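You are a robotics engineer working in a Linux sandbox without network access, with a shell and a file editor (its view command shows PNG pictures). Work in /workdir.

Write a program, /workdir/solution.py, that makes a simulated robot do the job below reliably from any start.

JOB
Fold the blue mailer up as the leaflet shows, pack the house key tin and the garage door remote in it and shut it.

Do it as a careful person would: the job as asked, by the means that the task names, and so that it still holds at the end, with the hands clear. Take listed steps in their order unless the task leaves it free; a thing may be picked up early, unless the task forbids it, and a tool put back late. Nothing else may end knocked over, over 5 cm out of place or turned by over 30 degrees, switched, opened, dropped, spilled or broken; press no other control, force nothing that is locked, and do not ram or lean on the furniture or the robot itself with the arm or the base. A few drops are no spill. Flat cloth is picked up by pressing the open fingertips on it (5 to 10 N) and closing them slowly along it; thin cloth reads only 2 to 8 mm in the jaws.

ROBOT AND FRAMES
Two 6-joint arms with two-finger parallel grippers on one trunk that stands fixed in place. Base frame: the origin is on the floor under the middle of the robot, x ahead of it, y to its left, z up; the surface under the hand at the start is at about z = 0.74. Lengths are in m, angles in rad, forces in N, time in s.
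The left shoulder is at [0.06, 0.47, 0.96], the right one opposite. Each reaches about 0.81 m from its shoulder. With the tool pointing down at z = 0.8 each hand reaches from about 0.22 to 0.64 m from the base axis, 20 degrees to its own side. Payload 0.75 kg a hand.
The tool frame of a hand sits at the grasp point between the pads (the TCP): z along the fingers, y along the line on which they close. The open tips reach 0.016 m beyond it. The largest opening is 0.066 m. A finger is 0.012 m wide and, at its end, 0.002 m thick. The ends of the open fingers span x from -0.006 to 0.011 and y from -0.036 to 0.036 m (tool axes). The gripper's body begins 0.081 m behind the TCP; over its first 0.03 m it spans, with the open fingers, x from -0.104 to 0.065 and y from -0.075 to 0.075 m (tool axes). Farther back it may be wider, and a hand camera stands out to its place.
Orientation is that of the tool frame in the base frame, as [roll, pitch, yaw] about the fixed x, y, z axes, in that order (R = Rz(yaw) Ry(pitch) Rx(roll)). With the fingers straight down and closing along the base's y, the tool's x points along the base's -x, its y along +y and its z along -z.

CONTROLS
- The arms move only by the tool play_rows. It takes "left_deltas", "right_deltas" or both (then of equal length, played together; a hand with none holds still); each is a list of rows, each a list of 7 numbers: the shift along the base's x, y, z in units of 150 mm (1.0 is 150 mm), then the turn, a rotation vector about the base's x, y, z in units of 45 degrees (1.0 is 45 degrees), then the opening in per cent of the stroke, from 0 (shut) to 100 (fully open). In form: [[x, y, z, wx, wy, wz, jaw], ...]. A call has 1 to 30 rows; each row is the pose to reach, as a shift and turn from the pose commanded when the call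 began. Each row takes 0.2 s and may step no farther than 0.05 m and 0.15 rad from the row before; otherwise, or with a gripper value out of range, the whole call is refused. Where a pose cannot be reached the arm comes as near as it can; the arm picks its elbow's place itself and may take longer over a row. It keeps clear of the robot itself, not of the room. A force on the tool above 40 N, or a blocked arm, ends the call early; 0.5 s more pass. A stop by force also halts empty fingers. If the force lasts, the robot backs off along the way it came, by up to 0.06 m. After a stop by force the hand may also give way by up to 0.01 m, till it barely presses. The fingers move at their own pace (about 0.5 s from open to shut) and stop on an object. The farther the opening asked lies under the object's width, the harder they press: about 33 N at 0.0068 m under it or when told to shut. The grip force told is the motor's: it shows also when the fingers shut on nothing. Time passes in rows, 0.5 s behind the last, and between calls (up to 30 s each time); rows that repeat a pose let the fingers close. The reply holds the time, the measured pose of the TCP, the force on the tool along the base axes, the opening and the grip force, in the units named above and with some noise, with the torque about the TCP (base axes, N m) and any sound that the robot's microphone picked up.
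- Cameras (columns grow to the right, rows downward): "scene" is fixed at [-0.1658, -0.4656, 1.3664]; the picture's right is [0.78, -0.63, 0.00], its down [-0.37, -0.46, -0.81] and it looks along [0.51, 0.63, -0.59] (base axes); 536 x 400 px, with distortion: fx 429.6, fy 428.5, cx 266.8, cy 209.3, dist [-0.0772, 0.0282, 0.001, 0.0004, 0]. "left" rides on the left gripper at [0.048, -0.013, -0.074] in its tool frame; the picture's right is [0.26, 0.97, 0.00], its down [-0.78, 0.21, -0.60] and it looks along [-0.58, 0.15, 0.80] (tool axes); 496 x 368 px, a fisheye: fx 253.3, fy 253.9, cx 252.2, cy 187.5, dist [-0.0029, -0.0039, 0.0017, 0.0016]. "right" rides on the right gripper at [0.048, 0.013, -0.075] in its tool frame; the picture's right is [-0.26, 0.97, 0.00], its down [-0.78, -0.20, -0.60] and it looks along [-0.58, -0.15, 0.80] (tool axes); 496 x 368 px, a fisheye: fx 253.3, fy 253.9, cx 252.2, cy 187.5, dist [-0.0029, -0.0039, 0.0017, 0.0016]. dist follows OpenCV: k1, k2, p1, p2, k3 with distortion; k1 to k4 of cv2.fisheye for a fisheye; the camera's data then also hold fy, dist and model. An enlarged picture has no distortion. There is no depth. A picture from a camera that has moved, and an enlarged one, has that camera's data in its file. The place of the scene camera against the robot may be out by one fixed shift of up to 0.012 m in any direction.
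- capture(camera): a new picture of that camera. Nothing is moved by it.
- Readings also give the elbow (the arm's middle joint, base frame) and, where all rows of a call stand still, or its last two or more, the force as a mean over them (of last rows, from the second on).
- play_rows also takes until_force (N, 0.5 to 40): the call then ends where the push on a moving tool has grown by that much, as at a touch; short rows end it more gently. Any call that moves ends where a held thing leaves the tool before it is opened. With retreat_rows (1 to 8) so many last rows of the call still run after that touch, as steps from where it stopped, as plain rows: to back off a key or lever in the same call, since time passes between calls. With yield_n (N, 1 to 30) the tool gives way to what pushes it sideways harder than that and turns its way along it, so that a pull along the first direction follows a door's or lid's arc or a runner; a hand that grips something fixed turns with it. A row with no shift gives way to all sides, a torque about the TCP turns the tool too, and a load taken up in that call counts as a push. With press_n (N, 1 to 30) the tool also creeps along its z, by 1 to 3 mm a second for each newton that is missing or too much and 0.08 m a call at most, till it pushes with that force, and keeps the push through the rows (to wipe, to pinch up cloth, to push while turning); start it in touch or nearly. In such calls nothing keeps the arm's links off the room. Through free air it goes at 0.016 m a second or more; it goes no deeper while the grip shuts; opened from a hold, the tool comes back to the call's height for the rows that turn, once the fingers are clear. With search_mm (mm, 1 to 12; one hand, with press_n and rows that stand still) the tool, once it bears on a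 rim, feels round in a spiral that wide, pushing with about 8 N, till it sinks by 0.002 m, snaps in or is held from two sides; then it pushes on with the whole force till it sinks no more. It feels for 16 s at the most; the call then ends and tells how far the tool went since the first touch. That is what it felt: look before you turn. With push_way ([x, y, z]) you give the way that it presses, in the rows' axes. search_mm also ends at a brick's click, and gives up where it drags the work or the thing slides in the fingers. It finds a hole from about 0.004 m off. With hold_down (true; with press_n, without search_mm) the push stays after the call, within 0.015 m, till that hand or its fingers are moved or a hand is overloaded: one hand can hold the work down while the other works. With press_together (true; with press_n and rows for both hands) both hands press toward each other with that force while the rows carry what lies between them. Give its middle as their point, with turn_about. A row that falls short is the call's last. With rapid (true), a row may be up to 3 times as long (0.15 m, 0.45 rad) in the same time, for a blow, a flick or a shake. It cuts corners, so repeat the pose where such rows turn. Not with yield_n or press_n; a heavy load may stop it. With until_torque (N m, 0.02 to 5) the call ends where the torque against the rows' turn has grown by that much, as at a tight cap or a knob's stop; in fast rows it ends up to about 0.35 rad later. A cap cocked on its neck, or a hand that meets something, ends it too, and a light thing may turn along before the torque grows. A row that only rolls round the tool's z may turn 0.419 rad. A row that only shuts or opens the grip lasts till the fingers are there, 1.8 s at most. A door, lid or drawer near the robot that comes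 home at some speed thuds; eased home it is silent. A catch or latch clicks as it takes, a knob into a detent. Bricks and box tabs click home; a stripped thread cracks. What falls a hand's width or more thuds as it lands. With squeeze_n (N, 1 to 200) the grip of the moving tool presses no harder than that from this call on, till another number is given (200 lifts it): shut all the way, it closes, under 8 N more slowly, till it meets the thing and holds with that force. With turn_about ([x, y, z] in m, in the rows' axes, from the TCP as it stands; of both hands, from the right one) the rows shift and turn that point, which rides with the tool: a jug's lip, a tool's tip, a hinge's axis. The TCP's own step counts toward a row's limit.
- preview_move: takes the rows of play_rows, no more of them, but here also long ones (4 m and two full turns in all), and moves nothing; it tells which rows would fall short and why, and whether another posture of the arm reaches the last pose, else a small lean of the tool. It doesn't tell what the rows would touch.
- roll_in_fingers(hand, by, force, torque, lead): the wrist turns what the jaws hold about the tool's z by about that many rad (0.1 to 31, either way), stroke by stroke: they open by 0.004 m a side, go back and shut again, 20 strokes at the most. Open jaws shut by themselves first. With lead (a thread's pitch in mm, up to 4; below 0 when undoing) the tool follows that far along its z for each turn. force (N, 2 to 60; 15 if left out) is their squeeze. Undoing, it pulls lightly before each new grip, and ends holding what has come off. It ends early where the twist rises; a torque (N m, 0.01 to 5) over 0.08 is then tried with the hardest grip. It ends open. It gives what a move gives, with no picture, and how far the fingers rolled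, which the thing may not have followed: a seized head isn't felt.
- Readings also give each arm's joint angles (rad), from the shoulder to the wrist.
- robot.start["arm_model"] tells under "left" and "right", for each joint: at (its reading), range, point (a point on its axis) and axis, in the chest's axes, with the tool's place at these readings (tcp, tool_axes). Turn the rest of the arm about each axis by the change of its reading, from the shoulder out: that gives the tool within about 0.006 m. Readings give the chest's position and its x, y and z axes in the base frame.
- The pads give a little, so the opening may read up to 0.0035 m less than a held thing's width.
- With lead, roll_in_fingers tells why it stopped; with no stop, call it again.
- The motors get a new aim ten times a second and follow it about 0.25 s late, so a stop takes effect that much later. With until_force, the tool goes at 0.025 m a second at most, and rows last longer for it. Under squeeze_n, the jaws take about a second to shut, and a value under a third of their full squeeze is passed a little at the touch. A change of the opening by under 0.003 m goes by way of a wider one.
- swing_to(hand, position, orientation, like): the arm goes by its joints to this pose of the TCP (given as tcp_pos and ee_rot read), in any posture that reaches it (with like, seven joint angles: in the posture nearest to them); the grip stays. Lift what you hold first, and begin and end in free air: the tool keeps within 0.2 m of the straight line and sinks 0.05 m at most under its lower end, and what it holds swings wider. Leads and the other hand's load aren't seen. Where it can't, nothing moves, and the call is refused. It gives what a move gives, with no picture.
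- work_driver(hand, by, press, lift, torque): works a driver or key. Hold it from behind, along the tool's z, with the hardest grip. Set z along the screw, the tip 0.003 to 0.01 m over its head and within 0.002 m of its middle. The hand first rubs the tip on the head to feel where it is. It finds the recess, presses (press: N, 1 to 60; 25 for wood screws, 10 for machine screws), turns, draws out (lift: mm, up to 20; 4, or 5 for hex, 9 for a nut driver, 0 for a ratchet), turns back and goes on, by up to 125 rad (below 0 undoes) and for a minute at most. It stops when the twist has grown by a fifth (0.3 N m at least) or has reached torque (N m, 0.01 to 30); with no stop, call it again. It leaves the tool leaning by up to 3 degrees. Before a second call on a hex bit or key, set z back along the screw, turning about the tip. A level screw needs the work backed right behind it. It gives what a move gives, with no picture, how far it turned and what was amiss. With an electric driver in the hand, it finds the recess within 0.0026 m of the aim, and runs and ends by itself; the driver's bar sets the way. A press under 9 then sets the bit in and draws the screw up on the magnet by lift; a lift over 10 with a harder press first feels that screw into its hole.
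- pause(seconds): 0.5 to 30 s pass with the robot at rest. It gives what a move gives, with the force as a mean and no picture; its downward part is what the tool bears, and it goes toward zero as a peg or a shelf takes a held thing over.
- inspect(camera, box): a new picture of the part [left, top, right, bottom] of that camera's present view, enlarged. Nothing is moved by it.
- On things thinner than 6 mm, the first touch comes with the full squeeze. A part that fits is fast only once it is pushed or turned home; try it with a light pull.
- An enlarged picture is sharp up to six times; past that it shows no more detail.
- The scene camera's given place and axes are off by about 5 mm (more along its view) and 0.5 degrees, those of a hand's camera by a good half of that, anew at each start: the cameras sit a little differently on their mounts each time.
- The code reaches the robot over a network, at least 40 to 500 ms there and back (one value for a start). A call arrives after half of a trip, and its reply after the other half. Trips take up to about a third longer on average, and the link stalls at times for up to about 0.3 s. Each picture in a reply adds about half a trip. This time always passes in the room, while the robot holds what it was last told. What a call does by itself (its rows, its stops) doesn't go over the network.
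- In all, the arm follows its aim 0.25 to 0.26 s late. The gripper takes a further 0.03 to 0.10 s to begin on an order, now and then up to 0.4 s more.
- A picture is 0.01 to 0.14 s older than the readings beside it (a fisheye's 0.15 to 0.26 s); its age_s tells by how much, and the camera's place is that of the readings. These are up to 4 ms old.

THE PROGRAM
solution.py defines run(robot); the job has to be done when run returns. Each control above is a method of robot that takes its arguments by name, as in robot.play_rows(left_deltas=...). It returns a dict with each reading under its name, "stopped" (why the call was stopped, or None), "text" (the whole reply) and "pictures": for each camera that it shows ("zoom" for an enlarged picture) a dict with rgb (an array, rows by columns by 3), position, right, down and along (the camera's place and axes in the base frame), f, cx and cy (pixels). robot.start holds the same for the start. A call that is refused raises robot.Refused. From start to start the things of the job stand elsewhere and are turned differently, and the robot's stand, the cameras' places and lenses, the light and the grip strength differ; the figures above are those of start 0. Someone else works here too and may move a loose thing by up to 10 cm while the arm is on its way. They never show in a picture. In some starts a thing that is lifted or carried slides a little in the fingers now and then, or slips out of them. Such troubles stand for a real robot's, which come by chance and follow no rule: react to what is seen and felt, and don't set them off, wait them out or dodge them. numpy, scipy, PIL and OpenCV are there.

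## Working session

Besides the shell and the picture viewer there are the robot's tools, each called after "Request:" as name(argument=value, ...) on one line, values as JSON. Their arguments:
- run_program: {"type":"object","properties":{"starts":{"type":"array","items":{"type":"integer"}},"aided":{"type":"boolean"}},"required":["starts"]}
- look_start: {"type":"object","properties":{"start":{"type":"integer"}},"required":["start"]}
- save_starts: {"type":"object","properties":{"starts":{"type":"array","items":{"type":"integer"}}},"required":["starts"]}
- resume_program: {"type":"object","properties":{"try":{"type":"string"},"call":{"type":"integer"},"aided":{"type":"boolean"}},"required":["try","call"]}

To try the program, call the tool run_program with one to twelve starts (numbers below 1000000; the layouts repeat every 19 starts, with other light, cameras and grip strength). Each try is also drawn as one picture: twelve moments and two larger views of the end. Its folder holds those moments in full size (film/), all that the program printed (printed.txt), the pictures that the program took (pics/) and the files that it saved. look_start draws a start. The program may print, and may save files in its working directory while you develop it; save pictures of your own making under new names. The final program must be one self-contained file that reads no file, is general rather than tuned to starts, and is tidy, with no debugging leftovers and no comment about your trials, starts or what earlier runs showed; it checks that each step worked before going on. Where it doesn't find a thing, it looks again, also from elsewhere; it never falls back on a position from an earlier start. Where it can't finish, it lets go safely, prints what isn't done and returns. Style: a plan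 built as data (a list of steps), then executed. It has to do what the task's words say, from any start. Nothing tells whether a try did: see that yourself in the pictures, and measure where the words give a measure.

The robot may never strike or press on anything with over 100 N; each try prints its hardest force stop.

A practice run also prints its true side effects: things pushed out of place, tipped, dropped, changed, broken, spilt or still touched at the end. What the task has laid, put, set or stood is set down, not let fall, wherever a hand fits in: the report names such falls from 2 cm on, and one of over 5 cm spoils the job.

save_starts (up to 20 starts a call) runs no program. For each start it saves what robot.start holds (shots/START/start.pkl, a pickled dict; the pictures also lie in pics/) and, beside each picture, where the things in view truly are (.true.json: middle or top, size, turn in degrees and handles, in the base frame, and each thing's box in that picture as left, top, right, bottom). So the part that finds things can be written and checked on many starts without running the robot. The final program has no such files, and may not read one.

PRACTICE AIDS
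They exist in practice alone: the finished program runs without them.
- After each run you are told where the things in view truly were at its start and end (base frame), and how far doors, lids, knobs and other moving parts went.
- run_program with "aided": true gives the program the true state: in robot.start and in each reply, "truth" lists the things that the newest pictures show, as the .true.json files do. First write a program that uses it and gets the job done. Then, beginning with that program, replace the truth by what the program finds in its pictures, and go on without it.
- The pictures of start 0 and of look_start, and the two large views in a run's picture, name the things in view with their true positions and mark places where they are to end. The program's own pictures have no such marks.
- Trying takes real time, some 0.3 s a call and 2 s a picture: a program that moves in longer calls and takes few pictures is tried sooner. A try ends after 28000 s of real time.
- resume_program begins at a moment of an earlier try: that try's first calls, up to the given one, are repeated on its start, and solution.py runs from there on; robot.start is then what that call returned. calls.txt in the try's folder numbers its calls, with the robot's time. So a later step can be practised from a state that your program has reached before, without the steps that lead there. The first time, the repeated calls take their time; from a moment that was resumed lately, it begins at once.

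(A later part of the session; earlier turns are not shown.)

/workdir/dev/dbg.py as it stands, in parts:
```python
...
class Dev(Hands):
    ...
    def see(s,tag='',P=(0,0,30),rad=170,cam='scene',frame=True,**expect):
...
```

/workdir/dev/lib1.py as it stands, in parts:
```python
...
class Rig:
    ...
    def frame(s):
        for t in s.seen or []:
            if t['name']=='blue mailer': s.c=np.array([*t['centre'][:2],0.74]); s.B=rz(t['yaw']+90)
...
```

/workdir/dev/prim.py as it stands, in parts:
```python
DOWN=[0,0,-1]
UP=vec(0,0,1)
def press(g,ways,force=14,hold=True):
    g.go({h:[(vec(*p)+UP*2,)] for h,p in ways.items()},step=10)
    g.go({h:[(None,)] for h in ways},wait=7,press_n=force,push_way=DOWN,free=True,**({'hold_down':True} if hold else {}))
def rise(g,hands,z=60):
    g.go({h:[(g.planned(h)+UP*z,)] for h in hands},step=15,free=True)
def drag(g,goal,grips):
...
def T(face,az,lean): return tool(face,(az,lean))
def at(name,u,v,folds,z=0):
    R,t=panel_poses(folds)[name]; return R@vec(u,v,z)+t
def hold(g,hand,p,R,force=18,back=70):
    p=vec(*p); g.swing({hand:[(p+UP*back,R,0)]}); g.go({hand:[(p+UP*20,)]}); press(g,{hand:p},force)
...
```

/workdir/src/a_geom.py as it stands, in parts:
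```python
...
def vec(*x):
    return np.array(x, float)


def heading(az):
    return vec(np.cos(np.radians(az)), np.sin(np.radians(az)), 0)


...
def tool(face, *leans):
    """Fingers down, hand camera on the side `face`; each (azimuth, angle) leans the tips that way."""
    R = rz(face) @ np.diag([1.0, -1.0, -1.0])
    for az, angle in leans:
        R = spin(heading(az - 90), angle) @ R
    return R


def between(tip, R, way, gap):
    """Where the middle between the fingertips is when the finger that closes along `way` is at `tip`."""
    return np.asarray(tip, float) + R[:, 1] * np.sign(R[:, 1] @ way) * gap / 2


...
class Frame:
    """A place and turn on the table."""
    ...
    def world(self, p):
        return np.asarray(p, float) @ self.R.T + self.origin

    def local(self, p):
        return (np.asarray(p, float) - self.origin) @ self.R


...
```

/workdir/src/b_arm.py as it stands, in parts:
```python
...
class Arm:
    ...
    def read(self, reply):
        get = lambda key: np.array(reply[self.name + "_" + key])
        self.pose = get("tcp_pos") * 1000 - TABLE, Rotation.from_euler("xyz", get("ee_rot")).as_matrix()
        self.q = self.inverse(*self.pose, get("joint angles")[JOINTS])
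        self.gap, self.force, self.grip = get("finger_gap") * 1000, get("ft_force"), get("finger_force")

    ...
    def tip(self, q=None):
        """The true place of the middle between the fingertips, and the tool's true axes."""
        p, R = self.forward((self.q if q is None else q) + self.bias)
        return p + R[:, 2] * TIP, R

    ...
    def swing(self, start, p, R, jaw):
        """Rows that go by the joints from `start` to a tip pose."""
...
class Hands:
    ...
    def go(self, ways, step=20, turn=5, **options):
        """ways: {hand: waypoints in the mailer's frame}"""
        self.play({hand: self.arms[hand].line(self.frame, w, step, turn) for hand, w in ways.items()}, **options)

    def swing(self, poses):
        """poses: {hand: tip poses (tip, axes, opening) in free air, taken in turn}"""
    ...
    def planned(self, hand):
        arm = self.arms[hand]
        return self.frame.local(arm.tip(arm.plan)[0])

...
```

Request:
run_program(starts=[11], aided=true)

```text
start 11: the program ran to its end; ended at 111 s after 79 calls; force stops 0; side effects: keybox is still touched; picture: runs/029_start11/film.png
truly, at the start (base frame, m): blue mailer middle [0.37, 0.053, 0.741], turned -97.0 degrees; house key tin middle [0.443, 0.358, 0.748], turned 157.0 degrees; blue mailer inside top [0.373, 0.052, 0.743], turned -97.0 degrees; garage door remote middle [0.381, -0.262, 0.748], turned -5.0 degrees; blue mailer right wall top middle [0.353, -0.091, 0.741], turned to -0.0 degrees (shut 90.0, open 0.0); blue mailer right outer wall middle [0.356, -0.059, 0.741], turned to -0.0 degrees (shut 90.0, open 0.0); blue mailer right inner wall middle [0.349, -0.122, 0.741], turned to -0.0 degrees (shut 90.0, open 0.0); blue mailer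 right front ear middle [0.284, -0.038, 0.741], turned to -0.0 degrees (shut 90.0, open 0.0); blue mailer right back ear middle [0.431, -0.055, 0.741], turned to 0.0 degrees (shut 90.0, open 0.0); blue mailer front wall middle [0.295, 0.062, 0.741], turned to 0.0 degrees (shut 90.0, open 0.0); blue mailer back wall middle [0.445, 0.044, 0.741], turned to -0.0 degrees (shut 90.0, open 0.0); blue mailer right lid wing middle [0.507, -0.057, 0.741], turned to 0.0 degrees (shut 90.0, open 0.0); blue mailer lid middle [0.518, 0.035, 0.741], turned to -0.0 degrees (shut 90.0, open 0.0); blue mailer left front ear middle [0.308, 0.161, 0.741], turned to -0.0 degrees (shut 90.0, open 0.0); blue mailer left outer wall middle [0.383, 0.164, 0.741], turned to -0.0 degrees (shut 90.0, open 0.0); blue mailer left wall top middle [0.387, 0.197, 0.741], turned to -0.0 degrees (shut 90.0, open 0.0)
truly, at the end (base frame, m): blue mailer middle [0.363, 0.029, 0.741], turned -134.0 degrees; house key tin middle [0.443, 0.358, 0.748], turned 157.0 degrees; blue mailer inside top [0.366, 0.027, 0.743], turned -134.0 degrees; garage door remote middle [0.381, -0.262, 0.748], turned -5.0 degrees; blue mailer back wall middle [0.418, -0.023, 0.742], turned to 0.0 degrees (shut 90.0, open 0.0); blue mailer front wall middle [0.309, 0.081, 0.742], turned to 0.1 degrees (shut 90.0, open 0.0); blue mailer left outer wall middle [0.441, 0.111, 0.742], turned to 0.2 degrees (shut 90.0, open 0.0); blue mailer left back ear middle [0.486, 0.051, 0.742], turned to 0.2 degrees (shut 90.0, open 0.0); blue mailer left front ear middle [0.379, 0.153, 0.742], turned to 0.1 degrees (shut 90.0, open 0.0); blue mailer left inner wall middle [0.484, 0.156, 0.75], turned to 0.9 degrees (shut 90.0, open 0.0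); blue mailer left wall top middle [0.463, 0.134, 0.742], turned to 13.2 degrees (shut 90.0, open 0.0); blue mailer right outer wall middle [0.286, -0.052, 0.742], turned to 0.2 degrees (shut 90.0, open 0.0); blue mailer right back ear middle [0.348, -0.094, 0.742], turned to 0.2 degrees (shut 90.0, open 0.0); blue mailer right front ear middle [0.241, 0.008, 0.742], turned to 0.1 degrees (shut 90.0, open 0.0); blue mailer lid middle [0.472, -0.074, 0.742], turned to -0.0 degrees (shut 90.0, open 0.0); blue mailer left lid wing middle [0.535, -0.006, 0.742], turned to 0.1 degrees (shut 90.0, open 0.0)
truly, parts that move: blue mailer right wall top turns from 90 (shut) to 0 (open) degrees: -0 at the start, -0 to 0.5 on the way, 0.4 at the end; blue mailer right outer wall turns from 90 (shut) to 0 (open) degrees: -0 at the start, -0 to 0.2 on the way, 0.2 at the end; blue mailer right inner wall turns from 90 (shut) to 0 (open) degrees: -0 at the start, -0 to -0 on the way, -0 at the end; blue mailer right front ear turns from 90 (shut) to 0 (open) degrees: -0 at the start, -0 to 0.1 on the way, 0.1 at the end; blue mailer right back ear turns from 90 (shut) to 0 (open) degrees: 0 at the start, 0 to 0.2 on the way, 0.2 at the end; blue mailer front wall turns from 90 (shut) to 0 (open) degrees: 0 at the start, 0 to 0.1 on the way, 0.1 at the end; blue mailer back wall turns from 90 (shut) to 0 (open) degrees: -0 at the start, -0 to 1.6 on the way, 0 at the end; blue mailer right lid wing turns from 90 (shut) to 0 (open) degrees: 0 at the start, 0 to 0.1 on the way, 0.1 at the end
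#7 01drag  @358,23,-44
#13 02h  @360,20,-44
dn -5.1,0.0 F-0,10; in -3.4,0.0 F-6,6 0.0/0.0/-0.0 sh-1;  -3.4,0.0 F-7,4 0.0/0.0/-0.0 sh-1;  0.0,0.0 F-5,-2 0.0/0.0/-0.0 sh-1;  0.0,0.1 F-7,-1 0.0/0.0/-0.0 sh-1;  -0.1,0.5 F-7,-2 0.1/0.0/0.0 sh-1;  -0.1,2.0 F-7,-2 0.4/0.3/0.0 sh-1;  -0.0,10.0 F-5,-2 1.6/1.8/0.0 sh-1; 
#31  r [193.7  12.2  53. ] lag [  1.7  -2.1 -18.2] F [ 1  2 -1] gap 65.6
#32 10u back=0 lid=-0 @361,19,-44
#33  r [176.8  13.1  89.5] lag [  2.2  -1.1 -19.1] F [ 0  1 -2] gap 65.6
#34 11u  @361,19,-44
#35  r [144.4  13.7 129.3] lag [  2.1  -0.6 -19.1] F [ 1  0 -2] gap 65.6
#36 12u  @361,19,-44
#38 13r  @361,19,-44
#41 14r  @359,21,-44
#47 15saw  @361,22,-44
#53 16h  @363,27,-44
dn -5.5,-4.1 F0,8; in -4.4,-4.2 F-7,5 0.1/0.4/-0.0 sh-1;  -3.9,-4.1 F-6,2 0.1/0.4/-0.0 sh-1;  1.3,-3.7 F-5,-0 0.1/0.4/-0.0 sh-1;  1.3,-3.5 F-5,-2 0.2/0.4/-0.0 sh-1;  1.0,-3.1 F-5,-2 0.4/0.4/-0.0 sh-1;  1.0,0.6 F-5,-4 2.1/0.4/-0.0 sh-1;  1.1,9.6 F-4,-2 3.7/3.0/2.6 sh-1; 
#72  l [ 18.  158.   50.8] lag [ -4.   10.7 -15.2] F [ 5  6 -1] gap 65.8
#73 24u LI=16 LO=1 LT=27 @363,29,-44
#74  l [ 18.4 124.7  76.1] lag [ -3.6   0.1 -18.2] F [ 4  2 -2] gap 65.8
#75 25u LI=1 LT=13 @363,29,-44
#76  l [ 19.4 104.6  93.4] lag [ -2.6  18.4 -22.5] F [12  9 -5] gap 64.8
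#77 26u  @363,29,-44
#79 27r  @363,29,-44
```

```bash
cd /workdir; python3 - <<'EOF'
s=open('dev/prim.py').read()
a=s.index("def hold(")
s=s[:a]+'''def hold(g,hand,p,R,force=18,back=70,brace=None):
    p=vec(*p); d=0 if brace is None else heading(brace)*9
    g.swing({hand:[(p-d+UP*back,R,0)]}); g.go({hand:[(p-d+UP*20,)]}); press(g,{hand:p-d},force,brace is None)
    if brace is not None: g.go({hand:[(g.planned(hand)+d,)]},step=3,wait=1,press_n=force,push_way=DOWN,hold_down=True,free=True)
def peel(g,hand,e,way,R,reach,top,names,gap=66,over=10,out=10,pn=4,pace=2):
    e=vec(e[0],e[1],0); mid=lambda p:between(p,R,way,gap); f0=g.frame; tip=lambda:g.at(hand)-mid(e)
    def st(tag,look=False):
        if g.dry: return ''
        t=tip(); F=g.frame.R.T@g.arms[hand].force; x=''
        if look:
            sys.stdout=open('/dev/null','w'); g.see('f',e*.5,200,frame=False); sys.stdout=sys.__stdout__
            x=' '+'/'.join('%.0f'%g.seen.get(n,-9) for n in names)+' sh%.0f'%(f0.local(g.true.world(e))-e).dot(way)
        return '%s %.1f,%.1f F%.0f,%.0f%s; '%(tag,t@way,t[2],F@way,F[2],x)
    g.swing({hand:[(mid(e-way*out)+UP*50,R,gap)]})
    g.go({hand:[(mid(e-way*out)+UP*10,),(mid(e-way*out)+UP*5,),(mid(e-way*out)+UP*1,)]},step=15)
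    g.go({hand:[(None,)]},wait=7,press_n=pn,push_way=DOWN,free=True); s=st('dn')
    z=z0=tip()[2]
    g.go({hand:[(mid(e+way*over)+UP*z,)]},step=3,wait=1,press_n=pn,push_way=DOWN); s+=st('in')
    z+=10; g.go({hand:[(mid(e+way*over)+UP*z,)]},step=3.4,lead=0); s+=st('',1)
    for k in range(9):
        h=tip()[2]-z0
        if h>top: break
        z+=12; h+=12 if h>1 else 4; g.go({hand:[(mid(e+way*(over+reach-np.sqrt(reach**2-min(h,.85*reach)**2)))+UP*z,)]},step=pace,lead=0); s+=st('',1)
    print(s)
    g.go({hand:[(g.planned(hand)-way*45,)]},free=True,step=8)
'''
open('dev/prim.py','w').write(s)
EOF
cat > dev/p4.py <<'EOF'
S1=Frame(355,25,-45)
def run(robot):
    g=Dev(robot)
    drag(g,Frame(351,13,-50),{'left':((-10,115,3),tool(180)),'right':((10,-115,3),tool(180))})
    if g.dry: g.frame=S1
    g.swing({'right':[(vec(150,-60,140),T(-90,120,25),66)]}); hold(g,'left',(15,15,3),T(-90,0,5),brace=0); g.see('h')
    peel(g,'right',(246,15),heading(180),tool(-90,(180,15),(90,5)),120,45,('back','lid','flap')); g.see('r',(100,0,40))
    g.go({'right':[(vec(200,-100,170),)]}); rise(g,['left'],90); g.see('r',(50,0,40))
    g.swing({'left':[(vec(-110,120,120),T(-90,0,15),0)]}); hold(g,'right',(15,25,3),T(-90,155,35),brace=180); g.see('h')
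    peel(g,'left',(-104.3,40),heading(0),tool(-90,(0,17)),58,32,('front',),gap=50); g.see('r')
    rise(g,['right'],90); R=tool(180,(-90,20)); g.swing({'left':[(vec(0,200,120),R,66)]}); hold(g,'right',(10,20,3),T(180,100,25),brace=90); g.see('h')
    peel(g,'left',(22,204),heading(-90),R,80,35,('left outer','left top','left inner')); g.see('r',(0,100,40))
EOF
./mk dev/prim.py dev/p4.py; python3 dev/dry.py 4 | grep .
```

```text
time 113 s, 55 calls
```

Request:
run_program(starts=[11], aided=true)

```text
start 11: the program ran to its end; ended at 127 s after 80 calls; force stops 0; side effects: keybox is still touched; picture: runs/030_start11/film.png
truly, at the start (base frame, m): blue mailer middle [0.37, 0.053, 0.741], turned -97.0 degrees; house key tin middle [0.443, 0.358, 0.748], turned 157.0 degrees; blue mailer inside top [0.373, 0.052, 0.743], turned -97.0 degrees; garage door remote middle [0.381, -0.262, 0.748], turned -5.0 degrees; blue mailer right wall top middle [0.353, -0.091, 0.741], turned to -0.0 degrees (shut 90.0, open 0.0); blue mailer right outer wall middle [0.356, -0.059, 0.741], turned to -0.0 degrees (shut 90.0, open 0.0); blue mailer right inner wall middle [0.349, -0.122, 0.741], turned to -0.0 degrees (shut 90.0, open 0.0); blue mailer right front ear middle [0.284, -0.038, 0.741], turned to -0.0 degrees (shut 90.0, open 0.0); blue mailer right back ear middle [0.431, -0.055, 0.741], turned to 0.0 degrees (shut 90.0, open 0.0); blue mailer front wall middle [0.295, 0.062, 0.741], turned to 0.0 degrees (shut 90.0, open 0.0); blue mailer back wall middle [0.445, 0.044, 0.741], turned to -0.0 degrees (shut 90.0, open 0.0); blue mailer right lid wing middle [0.507, -0.057, 0.741], turned to 0.0 degrees (shut 90.0, open 0.0); blue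 mailer lid middle [0.518, 0.035, 0.741], turned to -0.0 degrees (shut 90.0, open 0.0); blue mailer left front ear middle [0.308, 0.161, 0.741], turned to -0.0 degrees (shut 90.0, open 0.0); blue mailer left outer wall middle [0.383, 0.164, 0.741], turned to -0.0 degrees (shut 90.0, open 0.0); blue mailer left wall top middle [0.387, 0.197, 0.741], turned to -0.0 degrees (shut 90.0, open 0.0)
truly, at the end (base frame, m): blue mailer middle [0.376, 0.034, 0.741], turned -133.0 degrees; house key tin middle [0.443, 0.358, 0.748], turned 157.0 degrees; blue mailer inside top [0.379, 0.031, 0.743], turned -133.0 degrees; garage door remote middle [0.381, -0.262, 0.748], turned -5.0 degrees; blue mailer back wall middle [0.431, -0.018, 0.742], turned to 0.1 degrees (shut 90.0, open 0.0); blue mailer left inner wall middle [0.495, 0.163, 0.742], turned to 0.5 degrees (shut 90.0, open 0.0); blue mailer front wall middle [0.321, 0.085, 0.742], turned to 0.3 degrees (shut 90.0, open 0.0); blue mailer left wall top middle [0.474, 0.14, 0.742], turned to 0.4 degrees (shut 90.0, open 0.0); blue mailer left outer wall middle [0.452, 0.116, 0.742], turned to 0.2 degrees (shut 90.0, open 0.0); blue mailer left back ear middle [0.498, 0.057, 0.742], turned to 0.1 degrees (shut 90.0, open 0.0); blue mailer left front ear middle [0.389, 0.157, 0.742], turned to 0.1 degrees (shut 90.0, open 0.0); blue mailer right outer wall middle [0.299, -0.049, 0.742], turned to 0.1 degrees (shut 90.0, open 0.0); blue mailer right back ear middle [0.362, -0.09, 0.742], turned to 0.1 degrees (shut 90.0, open 0.0); blue mailer lid middle [0.485, -0.068, 0.742], turned to -0.1 degrees (shut 90.0, open 0.0); blue mailer right front ear middle [0.254, 0.011, 0.742], turned to 0.2 degrees (shut 90.0, open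 0.0); blue mailer right wall top middle [0.277, -0.072, 0.742], turned to 0.3 degrees (shut 90.0, open 0.0)
truly, parts that move: blue mailer right wall top turns from 90 (shut) to 0 (open) degrees: -0 at the start, -0 to 0.4 on the way, 0.3 at the end; blue mailer right outer wall turns from 90 (shut) to 0 (open) degrees: -0 at the start, -0.1 to 0.2 on the way, 0.1 at the end; blue mailer right inner wall turns from 90 (shut) to 0 (open) degrees: -0 at the start, -0 to -0 on the way, -0 at the end; blue mailer right front ear turns from 90 (shut) to 0 (open) degrees: -0 at the start, -0 to 0.2 on the way, 0.2 at the end; blue mailer right back ear turns from 90 (shut) to 0 (open) degrees: 0 at the start, 0 to 0.1 on the way, 0.1 at the end; blue mailer front wall turns from 90 (shut) to 0 (open) degrees: 0 at the start, 0 to 4.3 on the way, 0.3 at the end; blue mailer back wall turns from 90 (shut) to 0 (open) degrees: -0 at the start, -0 to 6.3 on the way, 0.1 at the end; blue mailer right lid wing turns from 90 (shut) to 0 (open) degrees: 0 at the start, 0 to 0 on the way, 0 at the end
#7 01drag  @357,26,-43
#14 02h  @367,13,-43
dn -6.2,0.2 F-0,7; in -5.3,0.2 F-8,5;  -0.3,0.0 F-7,-3 0/-0/-0 sh-1;  -0.2,7.7 F-5,-3 1/1/-0 sh-1;  0.7,19.2 F-6,-3 3/3/1 sh-1;  2.1,30.5 F-5,-1 5/5/2 sh-1;  4.4,42.8 F-6,-3 6/7/3 sh-1;  23.7,54.1 F-2,-2 0/-0/1 sh-1; 
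#32 09r  @368,12,-43
#35 10r  @367,14,-43
#42 11h  @371,22,-43
dn -16.0,-1.2 F-0,4; in -1.0,-2.1 F-20,6;  -1.4,-0.9 F-12,-1 1 sh2;  -1.7,2.0 F-5,-4 4 sh2;  7.7,20.8 F0,-4 0 sh2;  17.0,32.1 F0,-3 0 sh2; 
#56 16r  @373,21,-43
#64 17h  @375,33,-43
dn -8.9,-4.5 F2,9; in -7.4,-4.4 F-10,6;  1.5,-4.1 F-7,-1 0/0/-0 sh-1;  1.9,0.8 F-7,-3 2/1/1 sh-1;  3.2,12.8 F-7,-2 4/5/5 sh-1;  6.0,23.1 F-6,-2 6/9/8 sh-1;  11.4,36.0 F-6,-1 9/13/12 sh-1; 
#80 23r LI=0 LO=0 LT=0 @376,34,-43
```

```bash
cd /workdir; ls; wc -l src/*.py dev/*.py
```

```text
dev
mk
pics
runs
shots
solution.py
src
start0
Hinge limit ~140deg. rest 72 after brief 139, 77/80/82 after repeated pressing at limit; 15s hold at 66-75deg adds 3deg. Reverse bending also sets (0.5*(d-5)). Base must be held near the hinge or finger friction lifts it. Replays of long contact sequences diverge (resume inexact).
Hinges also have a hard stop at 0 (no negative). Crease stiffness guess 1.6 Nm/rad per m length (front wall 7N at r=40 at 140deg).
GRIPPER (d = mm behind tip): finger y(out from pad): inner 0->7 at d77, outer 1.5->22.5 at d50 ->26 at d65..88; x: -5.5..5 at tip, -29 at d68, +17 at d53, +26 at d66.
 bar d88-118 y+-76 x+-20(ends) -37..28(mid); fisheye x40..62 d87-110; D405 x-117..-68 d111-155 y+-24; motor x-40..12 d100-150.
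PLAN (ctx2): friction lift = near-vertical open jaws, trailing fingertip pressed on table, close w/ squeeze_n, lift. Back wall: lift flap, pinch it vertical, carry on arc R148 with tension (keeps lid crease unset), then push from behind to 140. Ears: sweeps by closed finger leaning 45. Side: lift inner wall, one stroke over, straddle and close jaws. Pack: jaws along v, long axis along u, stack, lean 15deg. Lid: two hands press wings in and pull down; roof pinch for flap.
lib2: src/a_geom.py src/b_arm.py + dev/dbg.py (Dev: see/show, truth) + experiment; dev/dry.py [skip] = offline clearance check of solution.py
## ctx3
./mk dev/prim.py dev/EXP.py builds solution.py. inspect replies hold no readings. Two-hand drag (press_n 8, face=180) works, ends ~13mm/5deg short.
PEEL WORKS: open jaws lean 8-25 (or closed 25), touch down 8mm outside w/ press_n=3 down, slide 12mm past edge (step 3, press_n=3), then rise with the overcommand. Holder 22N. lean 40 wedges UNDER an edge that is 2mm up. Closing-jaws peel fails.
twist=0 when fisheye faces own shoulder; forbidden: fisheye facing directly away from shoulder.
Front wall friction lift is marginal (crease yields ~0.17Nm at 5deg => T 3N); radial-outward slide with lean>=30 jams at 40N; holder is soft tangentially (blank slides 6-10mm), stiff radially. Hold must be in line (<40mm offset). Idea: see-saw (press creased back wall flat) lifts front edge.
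  131 src/a_geom.py
  179 src/b_arm.py
   51 dev/dbg.py
   83 dev/dry.py
   21 dev/dry1.py
   14 dev/e1.py
   19 dev/e2.py
   21 dev/e3.py
   18 dev/e4.py
   21 dev/e5.py
   27 dev/e6.py
   20 dev/e7.py
   23 dev/e8.py
   12 dev/e9.py
   50 dev/kin.py
   69 dev/lib0.py
  121 dev/lib1.py
   11 dev/mont.py
   24 dev/ortho.py
   47 dev/p1.py
   40 dev/p2.py
   47 dev/p3.py
   12 dev/p4.py
   52 dev/pnp.py
   64 dev/pose.py
   48 dev/prim.py
 1225 total
```

```bash
cd /workdir; cat src/a_geom.py src/b_arm.py dev/dbg.py dev/prim.py
```

```text
import cv2
import numpy as np
from scipy.ndimage import map_coordinates
from scipy.optimize import least_squares
from scipy.spatial.transform import Rotation

# Lengths are in mm and angles in degrees, except for joint angles (rad).
# World: the robot's base frame with z = 0 on the table.
# Mailer frame: origin under the middle of its base, u toward the lid, v to the left.
TABLE = np.array([0.0, 0.0, 740.0])
HANDS = ("left", "right")


class Trouble(Exception):
    """A step did not work."""


# ---------------------------------------------------------------- geometry

def vec(*x):
    return np.array(x, float)


def heading(az):
    return vec(np.cos(np.radians(az)), np.sin(np.radians(az)), 0)


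def rodrigues(w):
    return cv2.Rodrigues(np.asarray(w, float))[0]


def rotvec(R):
    return Rotation.from_matrix(R).as_rotvec()


def spin(axis, angle):
    return rodrigues(np.asarray(axis, float) * np.radians(angle))


def rz(angle):
    return spin((0, 0, 1), angle)


def wrap(angle):
    return (angle + 180) % 360 - 180


def tool(face, *leans):
    """Fingers down, hand camera on the side `face`; each (azimuth, angle) leans the tips that way."""
    R = rz(face) @ np.diag([1.0, -1.0, -1.0])
    for az, angle in leans:
        R = spin(heading(az - 90), angle) @ R
    return R


def between(tip, R, way, gap):
    """Where the middle between the fingertips is when the finger that closes along `way` is at `tip`."""
    return np.asarray(tip, float) + R[:, 1] * np.sign(R[:, 1] @ way) * gap / 2


# ---------------------------------------------------------------- the mailer

def mirrored(half):
    return half + [(u, -v) for u, v in half[::-1] if v]


def build_panels():
    """name: (parent, a point on its crease, the azimuth in which it lies from there, outline on the flat blank)"""
    panels = {
        "base": (None, (0, 0), 0, mirrored([(-46.5, 83.2), (46.5, 83.2)])),
        "front": ("base", (-46.5, 0), 180, mirrored(
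            [(-93, 0), (-94.5, 5.5), (-98.5, 9.5), (-104.3, 11), (-104.3, 80.8), (-46.5, 80.8)])),
        "back": ("base", (46.5, 0), 0, mirrored([(46.5, 80.8), (104.4, 80.8)])),
        "lid": ("back", (104.4, 0), 0, mirrored([(104.4, 72), (194.4, 72)])),
        "flap": ("lid", (194.4, 0), 0, mirrored(
            [(194.4, 67.3), (223.7, 67.3), (232, 65.4), (239.6, 61), (244.3, 53.7), (246, 45.5)])),
    }
    ear = [(102.3, 80.8), (101, 97.5), (86.5, 122.2), (53.5, 122.2), (49.7, 118), (49.7, 80.8)]
    sides = {
        "front ear": ("front", 80.8, [(-u, v) for u, v in ear]),
        "back ear": ("back", 80.8, ear),
        "outer": ("base", 83.2, [(-48, 83.2), (-48, 141.5), (48, 141.5), (48, 83.2)]),
        "top": ("%s outer", 141.5, [(-44.2, 141.5), (-44, 148.2), (44, 148.2), (44.2, 141.5)]),
        "inner": ("%s top", 148.2, [(-44, 148.2), (-41, 204), (41, 204), (44, 148.2)]),
        "wing": ("lid", 72, [(107.3, 72), (108.3, 80.7), (111.3, 88), (117, 96.4), (125, 104.7), (134, 113),
                             (144.7, 120.8), (170, 120.8), (187.3, 72)]),
    }
    for side, s in (("left", 1), ("right", -1)):
        for name, (parent, crease, outline) in sides.items():
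            panels[side + " " + name] = (parent.replace("%s", side), (0, s * crease), 90 * s,
                                         [(u, s * v) for u, v in outline])
    return panels


PANELS = build_panels()
CARD = 3.0


def panel_poses(folds):
    """For each panel the turn and shift that take it from the flat blank to its folded place."""
    poses = {"base": (np.eye(3), np.zeros(3))}
    for name, (parent, point, az, _) in PANELS.items():
        if parent:
            R, t = poses[parent]
            E, pivot = spin(heading(az - 90), folds.get(name, 0.0)), vec(*point, CARD / 2)
            poses[name] = (R @ E, t + R @ (pivot - E @ pivot))
    return poses


def on_arc(name, radius, angle, along):
    """The point of a panel at `radius` from its crease and `along` it, when only that crease is folded."""
    _, point, az, _ = PANELS[name]
    out, a = heading(az), np.radians(angle)
    return vec(*point, CARD / 2) + np.abs(heading(az + 90)) * along + radius * (out * np.cos(a) + vec(0, 0, np.sin(a)))


class Frame:
    """A place and turn on the table."""

    def __init__(self, x=0.0, y=0.0, yaw=0.0):
        self.origin, self.yaw, self.R = vec(x, y, 0), float(yaw), rz(yaw)

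    def world(self, p):
        return np.asarray(p, float) @ self.R.T + self.origin

    def local(self, p):
        return (np.asarray(p, float) - self.origin) @ self.R


WORLD = Frame()


# ---------------------------------------------------------------- the arms

JOINTS = [0, 1, 3, 4, 5, 6]
PLAY = np.radians([0.27, 1.1, 0.5, 0.4, 0.35, 0.3])   # how far friction keeps each joint behind its aim
TIP = 16.0
WIDE = 66.0


class Arm:
    """One arm: q is read, `plan` is where it should be, `aim` is what it was told, `bias` the encoders' error."""

    def __init__(self, name, start):
        model, chest = start["arm_model"][name], np.array(start["chest position"])
        self.name = name
        self.rest = np.array(model["at"])[JOINTS]
        self.limits = np.array(model["range"])[JOINTS]
        self.points = (np.array(model["point"])[JOINTS] + chest) * 1000 - TABLE
        self.axes = np.array([a / np.linalg.norm(a) for a in np.array(model["axis"])[JOINTS]])
        self.tcp = (np.array(model["tcp"]) + chest) * 1000 - TABLE
        self.tool = Rotation.from_matrix(np.array(model["tool_axes"]).T).as_matrix()
        self.bias = np.zeros(6)
        self.read(start)
        self.plan, self.aim, self.jaw = self.q.copy(), self.q.copy(), min(WIDE, self.gap)

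    def read(self, reply):
        get = lambda key: np.array(reply[self.name + "_" + key])
        self.pose = get("tcp_pos") * 1000 - TABLE, Rotation.from_euler("xyz", get("ee_rot")).as_matrix()
        self.q = self.inverse(*self.pose, get("joint angles")[JOINTS])
        self.gap, self.force, self.grip = get("finger_gap") * 1000, get("ft_force"), get("finger_force")

    def chain(self, q):
        R, t, axes, points = np.eye(3), np.zeros(3), [], []
        for axis, point, turn in zip(self.axes, self.points, q - self.rest):
            axes.append(R @ axis)
            points.append(R @ point + t)
            E = rodrigues(axis * turn)
            t, R = t + R @ (point - E @ point), R @ E
        return R @ self.tcp + t, R @ self.tool, np.array(axes), np.array(points)

    def forward(self, q):
        return self.chain(q)[:2]

    def inverse(self, p, R, seed):
        q = np.array(seed, float)
        for _ in range(60):
            at, turn, axes, points = self.chain(q)
            J = np.r_[np.cross(axes, at - points).T / 1000, axes.T]
            error = np.r_[(p - at) / 1000, rotvec(R @ turn.T)]
            step = np.linalg.solve(J.T @ J + 1e-5 * np.eye(6), J.T @ error)
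            q += step / max(1, abs(step).max() / 0.3)
            if abs(step).max() < 1e-5:
                break
        return q

    def tip(self, q=None):
        """The true place of the middle between the fingertips, and the tool's true axes."""
        p, R = self.forward((self.q if q is None else q) + self.bias)
        return p + R[:, 2] * TIP, R

    def solve(self, p, R, seed=None):
        """Joint readings for a tip pose: near `seed`, or else in the usual posture."""
        if seed is not None:
            q = self.inverse(p - R[:, 2] * TIP, R, seed + self.bias)
        else:
            way = p - R[:, 2] * 200 - self.points[0]
            q = self.inverse(p - R[:, 2] * TIP, R, vec(np.arctan2(way[1], way[0]), 0.6, 1.3, 0, 0.9, 0))
            if q[4] < 0:
                q[3:] = q[3] + np.pi, -q[4], q[5] + np.pi
            q = (q + np.pi) % (2 * np.pi) - np.pi
        q = q - self.bias
        if np.linalg.norm(self.tip(q)[0] - p) > 0.5 or (q < self.limits[:, 0] + 0.02).any() \
                or (q > self.limits[:, 1] - 0.02).any():
            raise Trouble("the %s hand cannot reach %s (joints %s)" % (self.name, p.round(), np.degrees(q).round()))
        return q

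    def line(self, frame, waypoints, step, turn):
        """Rows (joints, opening) along straight lines through (tip, axes, opening); None keeps a value."""
        q, jaw, rows = self.plan, self.jaw, []
        p, R = self.tip(q)
        for waypoint in waypoints:
            to, axes, opening = (*waypoint, None, None)[:3]
            p1 = p if to is None else frame.world(to)
            R1 = R if axes is None else frame.R @ axes
            jaw1 = jaw if opening is None else opening
            w = rotvec(R1 @ R.T)
            n = max(1, int(np.ceil(max(np.linalg.norm(p1 - p) / step, np.degrees(np.linalg.norm(w)) / turn))))
            for k in np.arange(1, n + 1) / n:
                q = self.solve(p + (p1 - p) * k, rodrigues(w * k) @ R, q)
                rows.append((q, jaw + (jaw1 - jaw) * k))
            p, R, jaw = p1, R1, jaw1
        return rows

    def swing(self, start, p, R, jaw):
        """Rows that go by the joints from `start` to a tip pose."""
        goal = self.solve(p, R)
        for n in range(1, 200):
            path = [start + (goal - start) * k / n for k in range(n + 1)]
            poses = [self.forward(q) for q in path]
            if all(np.linalg.norm(b[0] - a[0]) < 32 and np.linalg.norm(rotvec(b[1] @ a[1].T)) < 0.11
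                   for a, b in zip(poses, poses[1:])):
                return [(q, jaw) for q in path[1:]]


class Hands:
    """Moves both arms, leading each joint by its play."""

    def __init__(self, robot):
        self.robot, self.reply = robot, robot.start
        self.arms = {hand: Arm(hand, robot.start) for hand in HANDS}
        self.frame = WORLD
        self.heard = ""

    def take(self, reply):
        self.reply = reply
        self.heard += reply.get("text", "")
        for hand, arm in self.arms.items():
            if hand + "_tcp_pos" in reply:
                arm.read(reply)
        return reply

    def play(self, paths, wait=0, free=False, lead=6, **options):
        """Plays rows for one or both arms. After a `free` move the arms are taken to be where they were planned."""
        count = max(len(rows) for rows in paths.values()) + wait
        for first in range(0, count, 24):
            deltas = {}
            for hand, rows in paths.items():
                arm = self.arms[hand]
                p0, R0 = arm.forward(arm.aim)
                deltas[hand + "_deltas"] = []
                for k in range(first, min(count, first + 24)):
                    q, arm.jaw = rows[min(k, len(rows) - 1)]
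                    arm.aim = q + np.clip(arm.aim - arm.plan + (q - arm.plan) * lead, -PLAY, PLAY)
                    arm.plan = q
                    p, R = arm.forward(arm.aim)
                    row = [*(p - p0) / 150, *rotvec(R @ R0.T) / (np.pi / 4), min(100, arm.jaw / WIDE * 100)]
                    deltas[hand + "_deltas"].append([float(x) for x in row])
            reply = self.take(self.robot.play_rows(**deltas, **options))
            if reply["stopped"]:
                for hand in paths:
                    arm = self.arms[hand]
                    arm.plan, arm.aim = arm.q.copy(), arm.q.copy()
                raise Trouble(reply["stopped"])
        if free:
            for hand in paths:
                arm = self.arms[hand]
                arm.aim, arm.plan = arm.aim + arm.q - arm.plan, arm.q.copy()

    def go(self, ways, step=20, turn=5, **options):
        """ways: {hand: waypoints in the mailer's frame}"""
        self.play({hand: self.arms[hand].line(self.frame, w, step, turn) for hand, w in ways.items()}, **options)

    def swing(self, poses):
        """poses: {hand: tip poses (tip, axes, opening) in free air, taken in turn}"""
        paths = {}
        for hand, stops in poses.items():
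            arm, rows = self.arms[hand], []
            for p, R, jaw in stops:
                rows += arm.swing(rows[-1][0] if rows else arm.plan, self.frame.world(p), self.frame.R @ R, jaw)
            paths[hand] = rows
        self.play(paths, free=True)

    def at(self, hand):
        return self.frame.local(self.arms[hand].tip()[0])

    def planned(self, hand):
        arm = self.arms[hand]
        return self.frame.local(arm.tip(arm.plan)[0])

    def axes(self, hand):
        return self.frame.R.T @ self.arms[hand].tip()[1]

    def lag(self, hand):
        """How far something holds the tip off its planned place."""
        return self.at(hand) - self.planned(hand)

    def pause(self, seconds):
        self.take(self.robot.pause(seconds=seconds))


# ---------------------------------------------------------------- development helpers
import pickle,json,sys
np.set_printoptions(precision=1,suppress=True,linewidth=200)
CAL11={'left':[-0.04,0.91,-0.52,-1.98,3.4,0.28],'right':[1.18,0,0.44,-2.45,-1.6,-0.14]}
def tname(n):
    n=n[12:].replace(' wall top',' top').replace(' wall','').replace('lid wing','wing').replace('tuck ',''); return n
def short(n): return ''.join(w[0] for w in n.split()).upper() if ' ' in n else n
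def dproject(c,P):
    d=((P+TABLE)/1000-np.array(c['position']))@np.array([c['right'],c['down'],c['along']]).T
    return np.array([c['f']*d[0]/d[2]+c['cx'],c['f']*d[1]/d[2]+c['cy']])
class Dev(Hands):
    def __init__(s,robot,start=11):
        Hands.__init__(s,robot); s.n=0; s.folds={}; s.seen={}; s.k=0
        for h in HANDS: s.arms[h].bias=np.radians(CAL11[h])
        s.scene=pickle.load(open('/workdir/shots/%d/start.pkl'%start,'rb'))['pictures']['scene']; s.dry=type(robot).__name__=='Mock'
        if s.dry: robot.dry=s; s.frame=Frame(370,53,-7)
        s.truth(robot.start)
    def take(s,r):
        s.n+=1; Hands.take(s,r)
        if not s.dry and 'left_tcp_pos' in r:
            open('texts.txt','a').write('#%d %s\n'%(s.n,r['text'])); f=sys._getframe(1)
            open('log.txt','a').write(json.dumps(dict(n=s.n,opt=f.f_locals.get('options'),free=f.f_locals.get('free'),hands=list(f.f_locals.get('paths',[])),**{h:[list(x) for x in (a.aim,a.plan,a.q,a.force)] for h,a in s.arms.items()}),default=float)+'\n')
        for w in ('click','thud','crack'):
            if w in r.get('text',''): i=r['text'].find(w); print('   SOUND',s.n,r['text'][max(0,i-40):i+40].replace('\n',' '))
        return r
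    def truth(s,r,frame=True):
        s.seen={}
        for t in r.get('truth') or []:
            if t['name']=='blue mailer':
                s.tilt=t['tilt']; s.true=Frame(t['centre'][0]*1000,t['centre'][1]*1000,wrap(t['yaw']+90))
                if frame: s.frame=s.true
                s.seen['base']=0
            elif 'now' in t and 'mailer' in t['name']: s.seen[tname(t['name'])]=t['now']
            else: s.seen[t['name']]=t
        s.folds.update({k:v for k,v in s.seen.items() if k in PANELS})
    def see(s,tag='',P=(0,0,30),rad=170,cam='scene',frame=True,**expect):
        if s.dry:
            s.folds.update({k.replace('_',' '):v for k,v in expect.items()}); return
        if cam=='scene':
            c=s.scene; P=s.frame.world(P); uv=dproject(c,P); k=c['f']*rad/1000/np.linalg.norm((P+TABLE)/1000-c['position'])
            r=s.take(s.robot.inspect(camera='scene',box=[int(x) for x in (max(0,uv[0]-k*1.33),max(0,uv[1]-k),min(536,uv[0]+k*1.33),min(400,uv[1]+k))])); pic=r['pictures']['zoom']
        else: r=s.take(s.robot.capture(camera=cam)); pic=r['pictures'][cam]
        old=dict(s.folds); s.truth(r,frame); s.k+=1
        name='%02d%s'%(s.k,tag); cv2.imwrite(name+'.png',pic['rgb'][...,::-1])
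        if cam!='scene': pickle.dump((pic,{k:v for k,v in r.items() if k!='pictures'}),open(name+'.pkl','wb'))
        t=s.true
        print('#%d'%s.n,name,' '.join('%s=%.0f'%(short(k),v) for k,v in sorted(s.seen.items()) if k in PANELS and abs(v-old.get(k,0))>0.9),('@%.0f,%.0f,%.0f'%(*t.origin[:2],t.yaw)+(' tilt %d'%s.tilt if s.tilt else '')) if 'base' in s.seen else '')
    def show(s,h,tag=''):
        if s.dry: return
        a=s.arms[h]; print('#%d'%s.n,tag,h[0],s.at(h),'lag',s.lag(h),'F',(s.frame.R.T@a.force).round().astype(int),'gap %.1f'%a.gap)

DOWN=[0,0,-1]
UP=vec(0,0,1)
def press(g,ways,force=14,hold=True):
    g.go({h:[(vec(*p)+UP*2,)] for h,p in ways.items()},step=10)
    g.go({h:[(None,)] for h in ways},wait=7,press_n=force,push_way=DOWN,free=True,**({'hold_down':True} if hold else {}))
def rise(g,hands,z=60):
    g.go({h:[(g.planned(h)+UP*z,)] for h in hands},step=15,free=True)
def drag(g,goal,grips):
    g.swing({h:[(vec(*p)+UP*120,R,0)] for h,(p,R) in grips.items()})
    g.go({h:[(vec(*p)+UP*25,)] for h,(p,R) in grips.items()})
    press(g,{h:p for h,(p,R) in grips.items()},8,False)
    a=g.frame; at={h:g.planned(h) for h in grips}; ways={h:[] for h in grips}
    for k in np.arange(1,5)/4:
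        f=Frame(*(a.origin+(goal.origin-a.origin)*k)[:2],a.yaw+(goal.yaw-a.yaw)*k)
        for h,(p,R) in grips.items(): ways[h].append((a.local(f.world(at[h])),a.R.T@f.R@R))
    g.go(ways,step=8,turn=3,press_n=8,push_way=DOWN,free=True,wait=1)
    if g.dry: g.frame=goal
    rise(g,grips)
    g.see('drag')
def T(face,az,lean): return tool(face,(az,lean))
def at(name,u,v,folds,z=0):
    R,t=panel_poses(folds)[name]; return R@vec(u,v,z)+t
def hold(g,hand,p,R,force=18,back=70,brace=None):
    p=vec(*p); d=0 if brace is None else heading(brace)*9
    g.swing({hand:[(p-d+UP*back,R,0)]}); g.go({hand:[(p-d+UP*20,)]}); press(g,{hand:p-d},force,brace is None)
    if brace is not None: g.go({hand:[(g.planned(hand)+d,)]},step=3,wait=1,press_n=force,push_way=DOWN,hold_down=True,free=True)
def peel(g,hand,e,way,R,reach,top,names,gap=66,over=10,out=10,pn=4,pace=2):
    e=vec(e[0],e[1],0); mid=lambda p:between(p,R,way,gap); f0=g.frame; tip=lambda:g.at(hand)-mid(e)
    def st(tag,look=False):
        if g.dry: return ''
        t=tip(); F=g.frame.R.T@g.arms[hand].force; x=''
        if look:
            sys.stdout=open('/dev/null','w'); g.see('f',e*.5,200,frame=False); sys.stdout=sys.__stdout__
            x=' '+'/'.join('%.0f'%g.seen.get(n,-9) for n in names)+' sh%.0f'%(f0.local(g.true.world(e))-e).dot(way)
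        return '%s %.1f,%.1f F%.0f,%.0f%s; '%(tag,t@way,t[2],F@way,F[2],x)
    g.swing({hand:[(mid(e-way*out)+UP*50,R,gap)]})
    g.go({hand:[(mid(e-way*out)+UP*10,),(mid(e-way*out)+UP*5,),(mid(e-way*out)+UP*1,)]},step=15)
    g.go({hand:[(None,)]},wait=7,press_n=pn,push_way=DOWN,free=True); s=st('dn')
    z=z0=tip()[2]
    g.go({hand:[(mid(e+way*over)+UP*z,)]},step=3,wait=1,press_n=pn,push_way=DOWN); s+=st('in')
    z+=10; g.go({hand:[(mid(e+way*over)+UP*z,)]},step=3.4,lead=0); s+=st('',1)
    for k in range(9):
        h=tip()[2]-z0
        if h>top: break
        z+=12; h+=12 if h>1 else 4; g.go({hand:[(mid(e+way*(over+reach-np.sqrt(reach**2-min(h,.85*reach)**2)))+UP*z,)]},step=pace,lead=0); s+=st('',1)
    print(s)
    g.go({hand:[(g.planned(hand)-way*45,)]},free=True,step=8)
```

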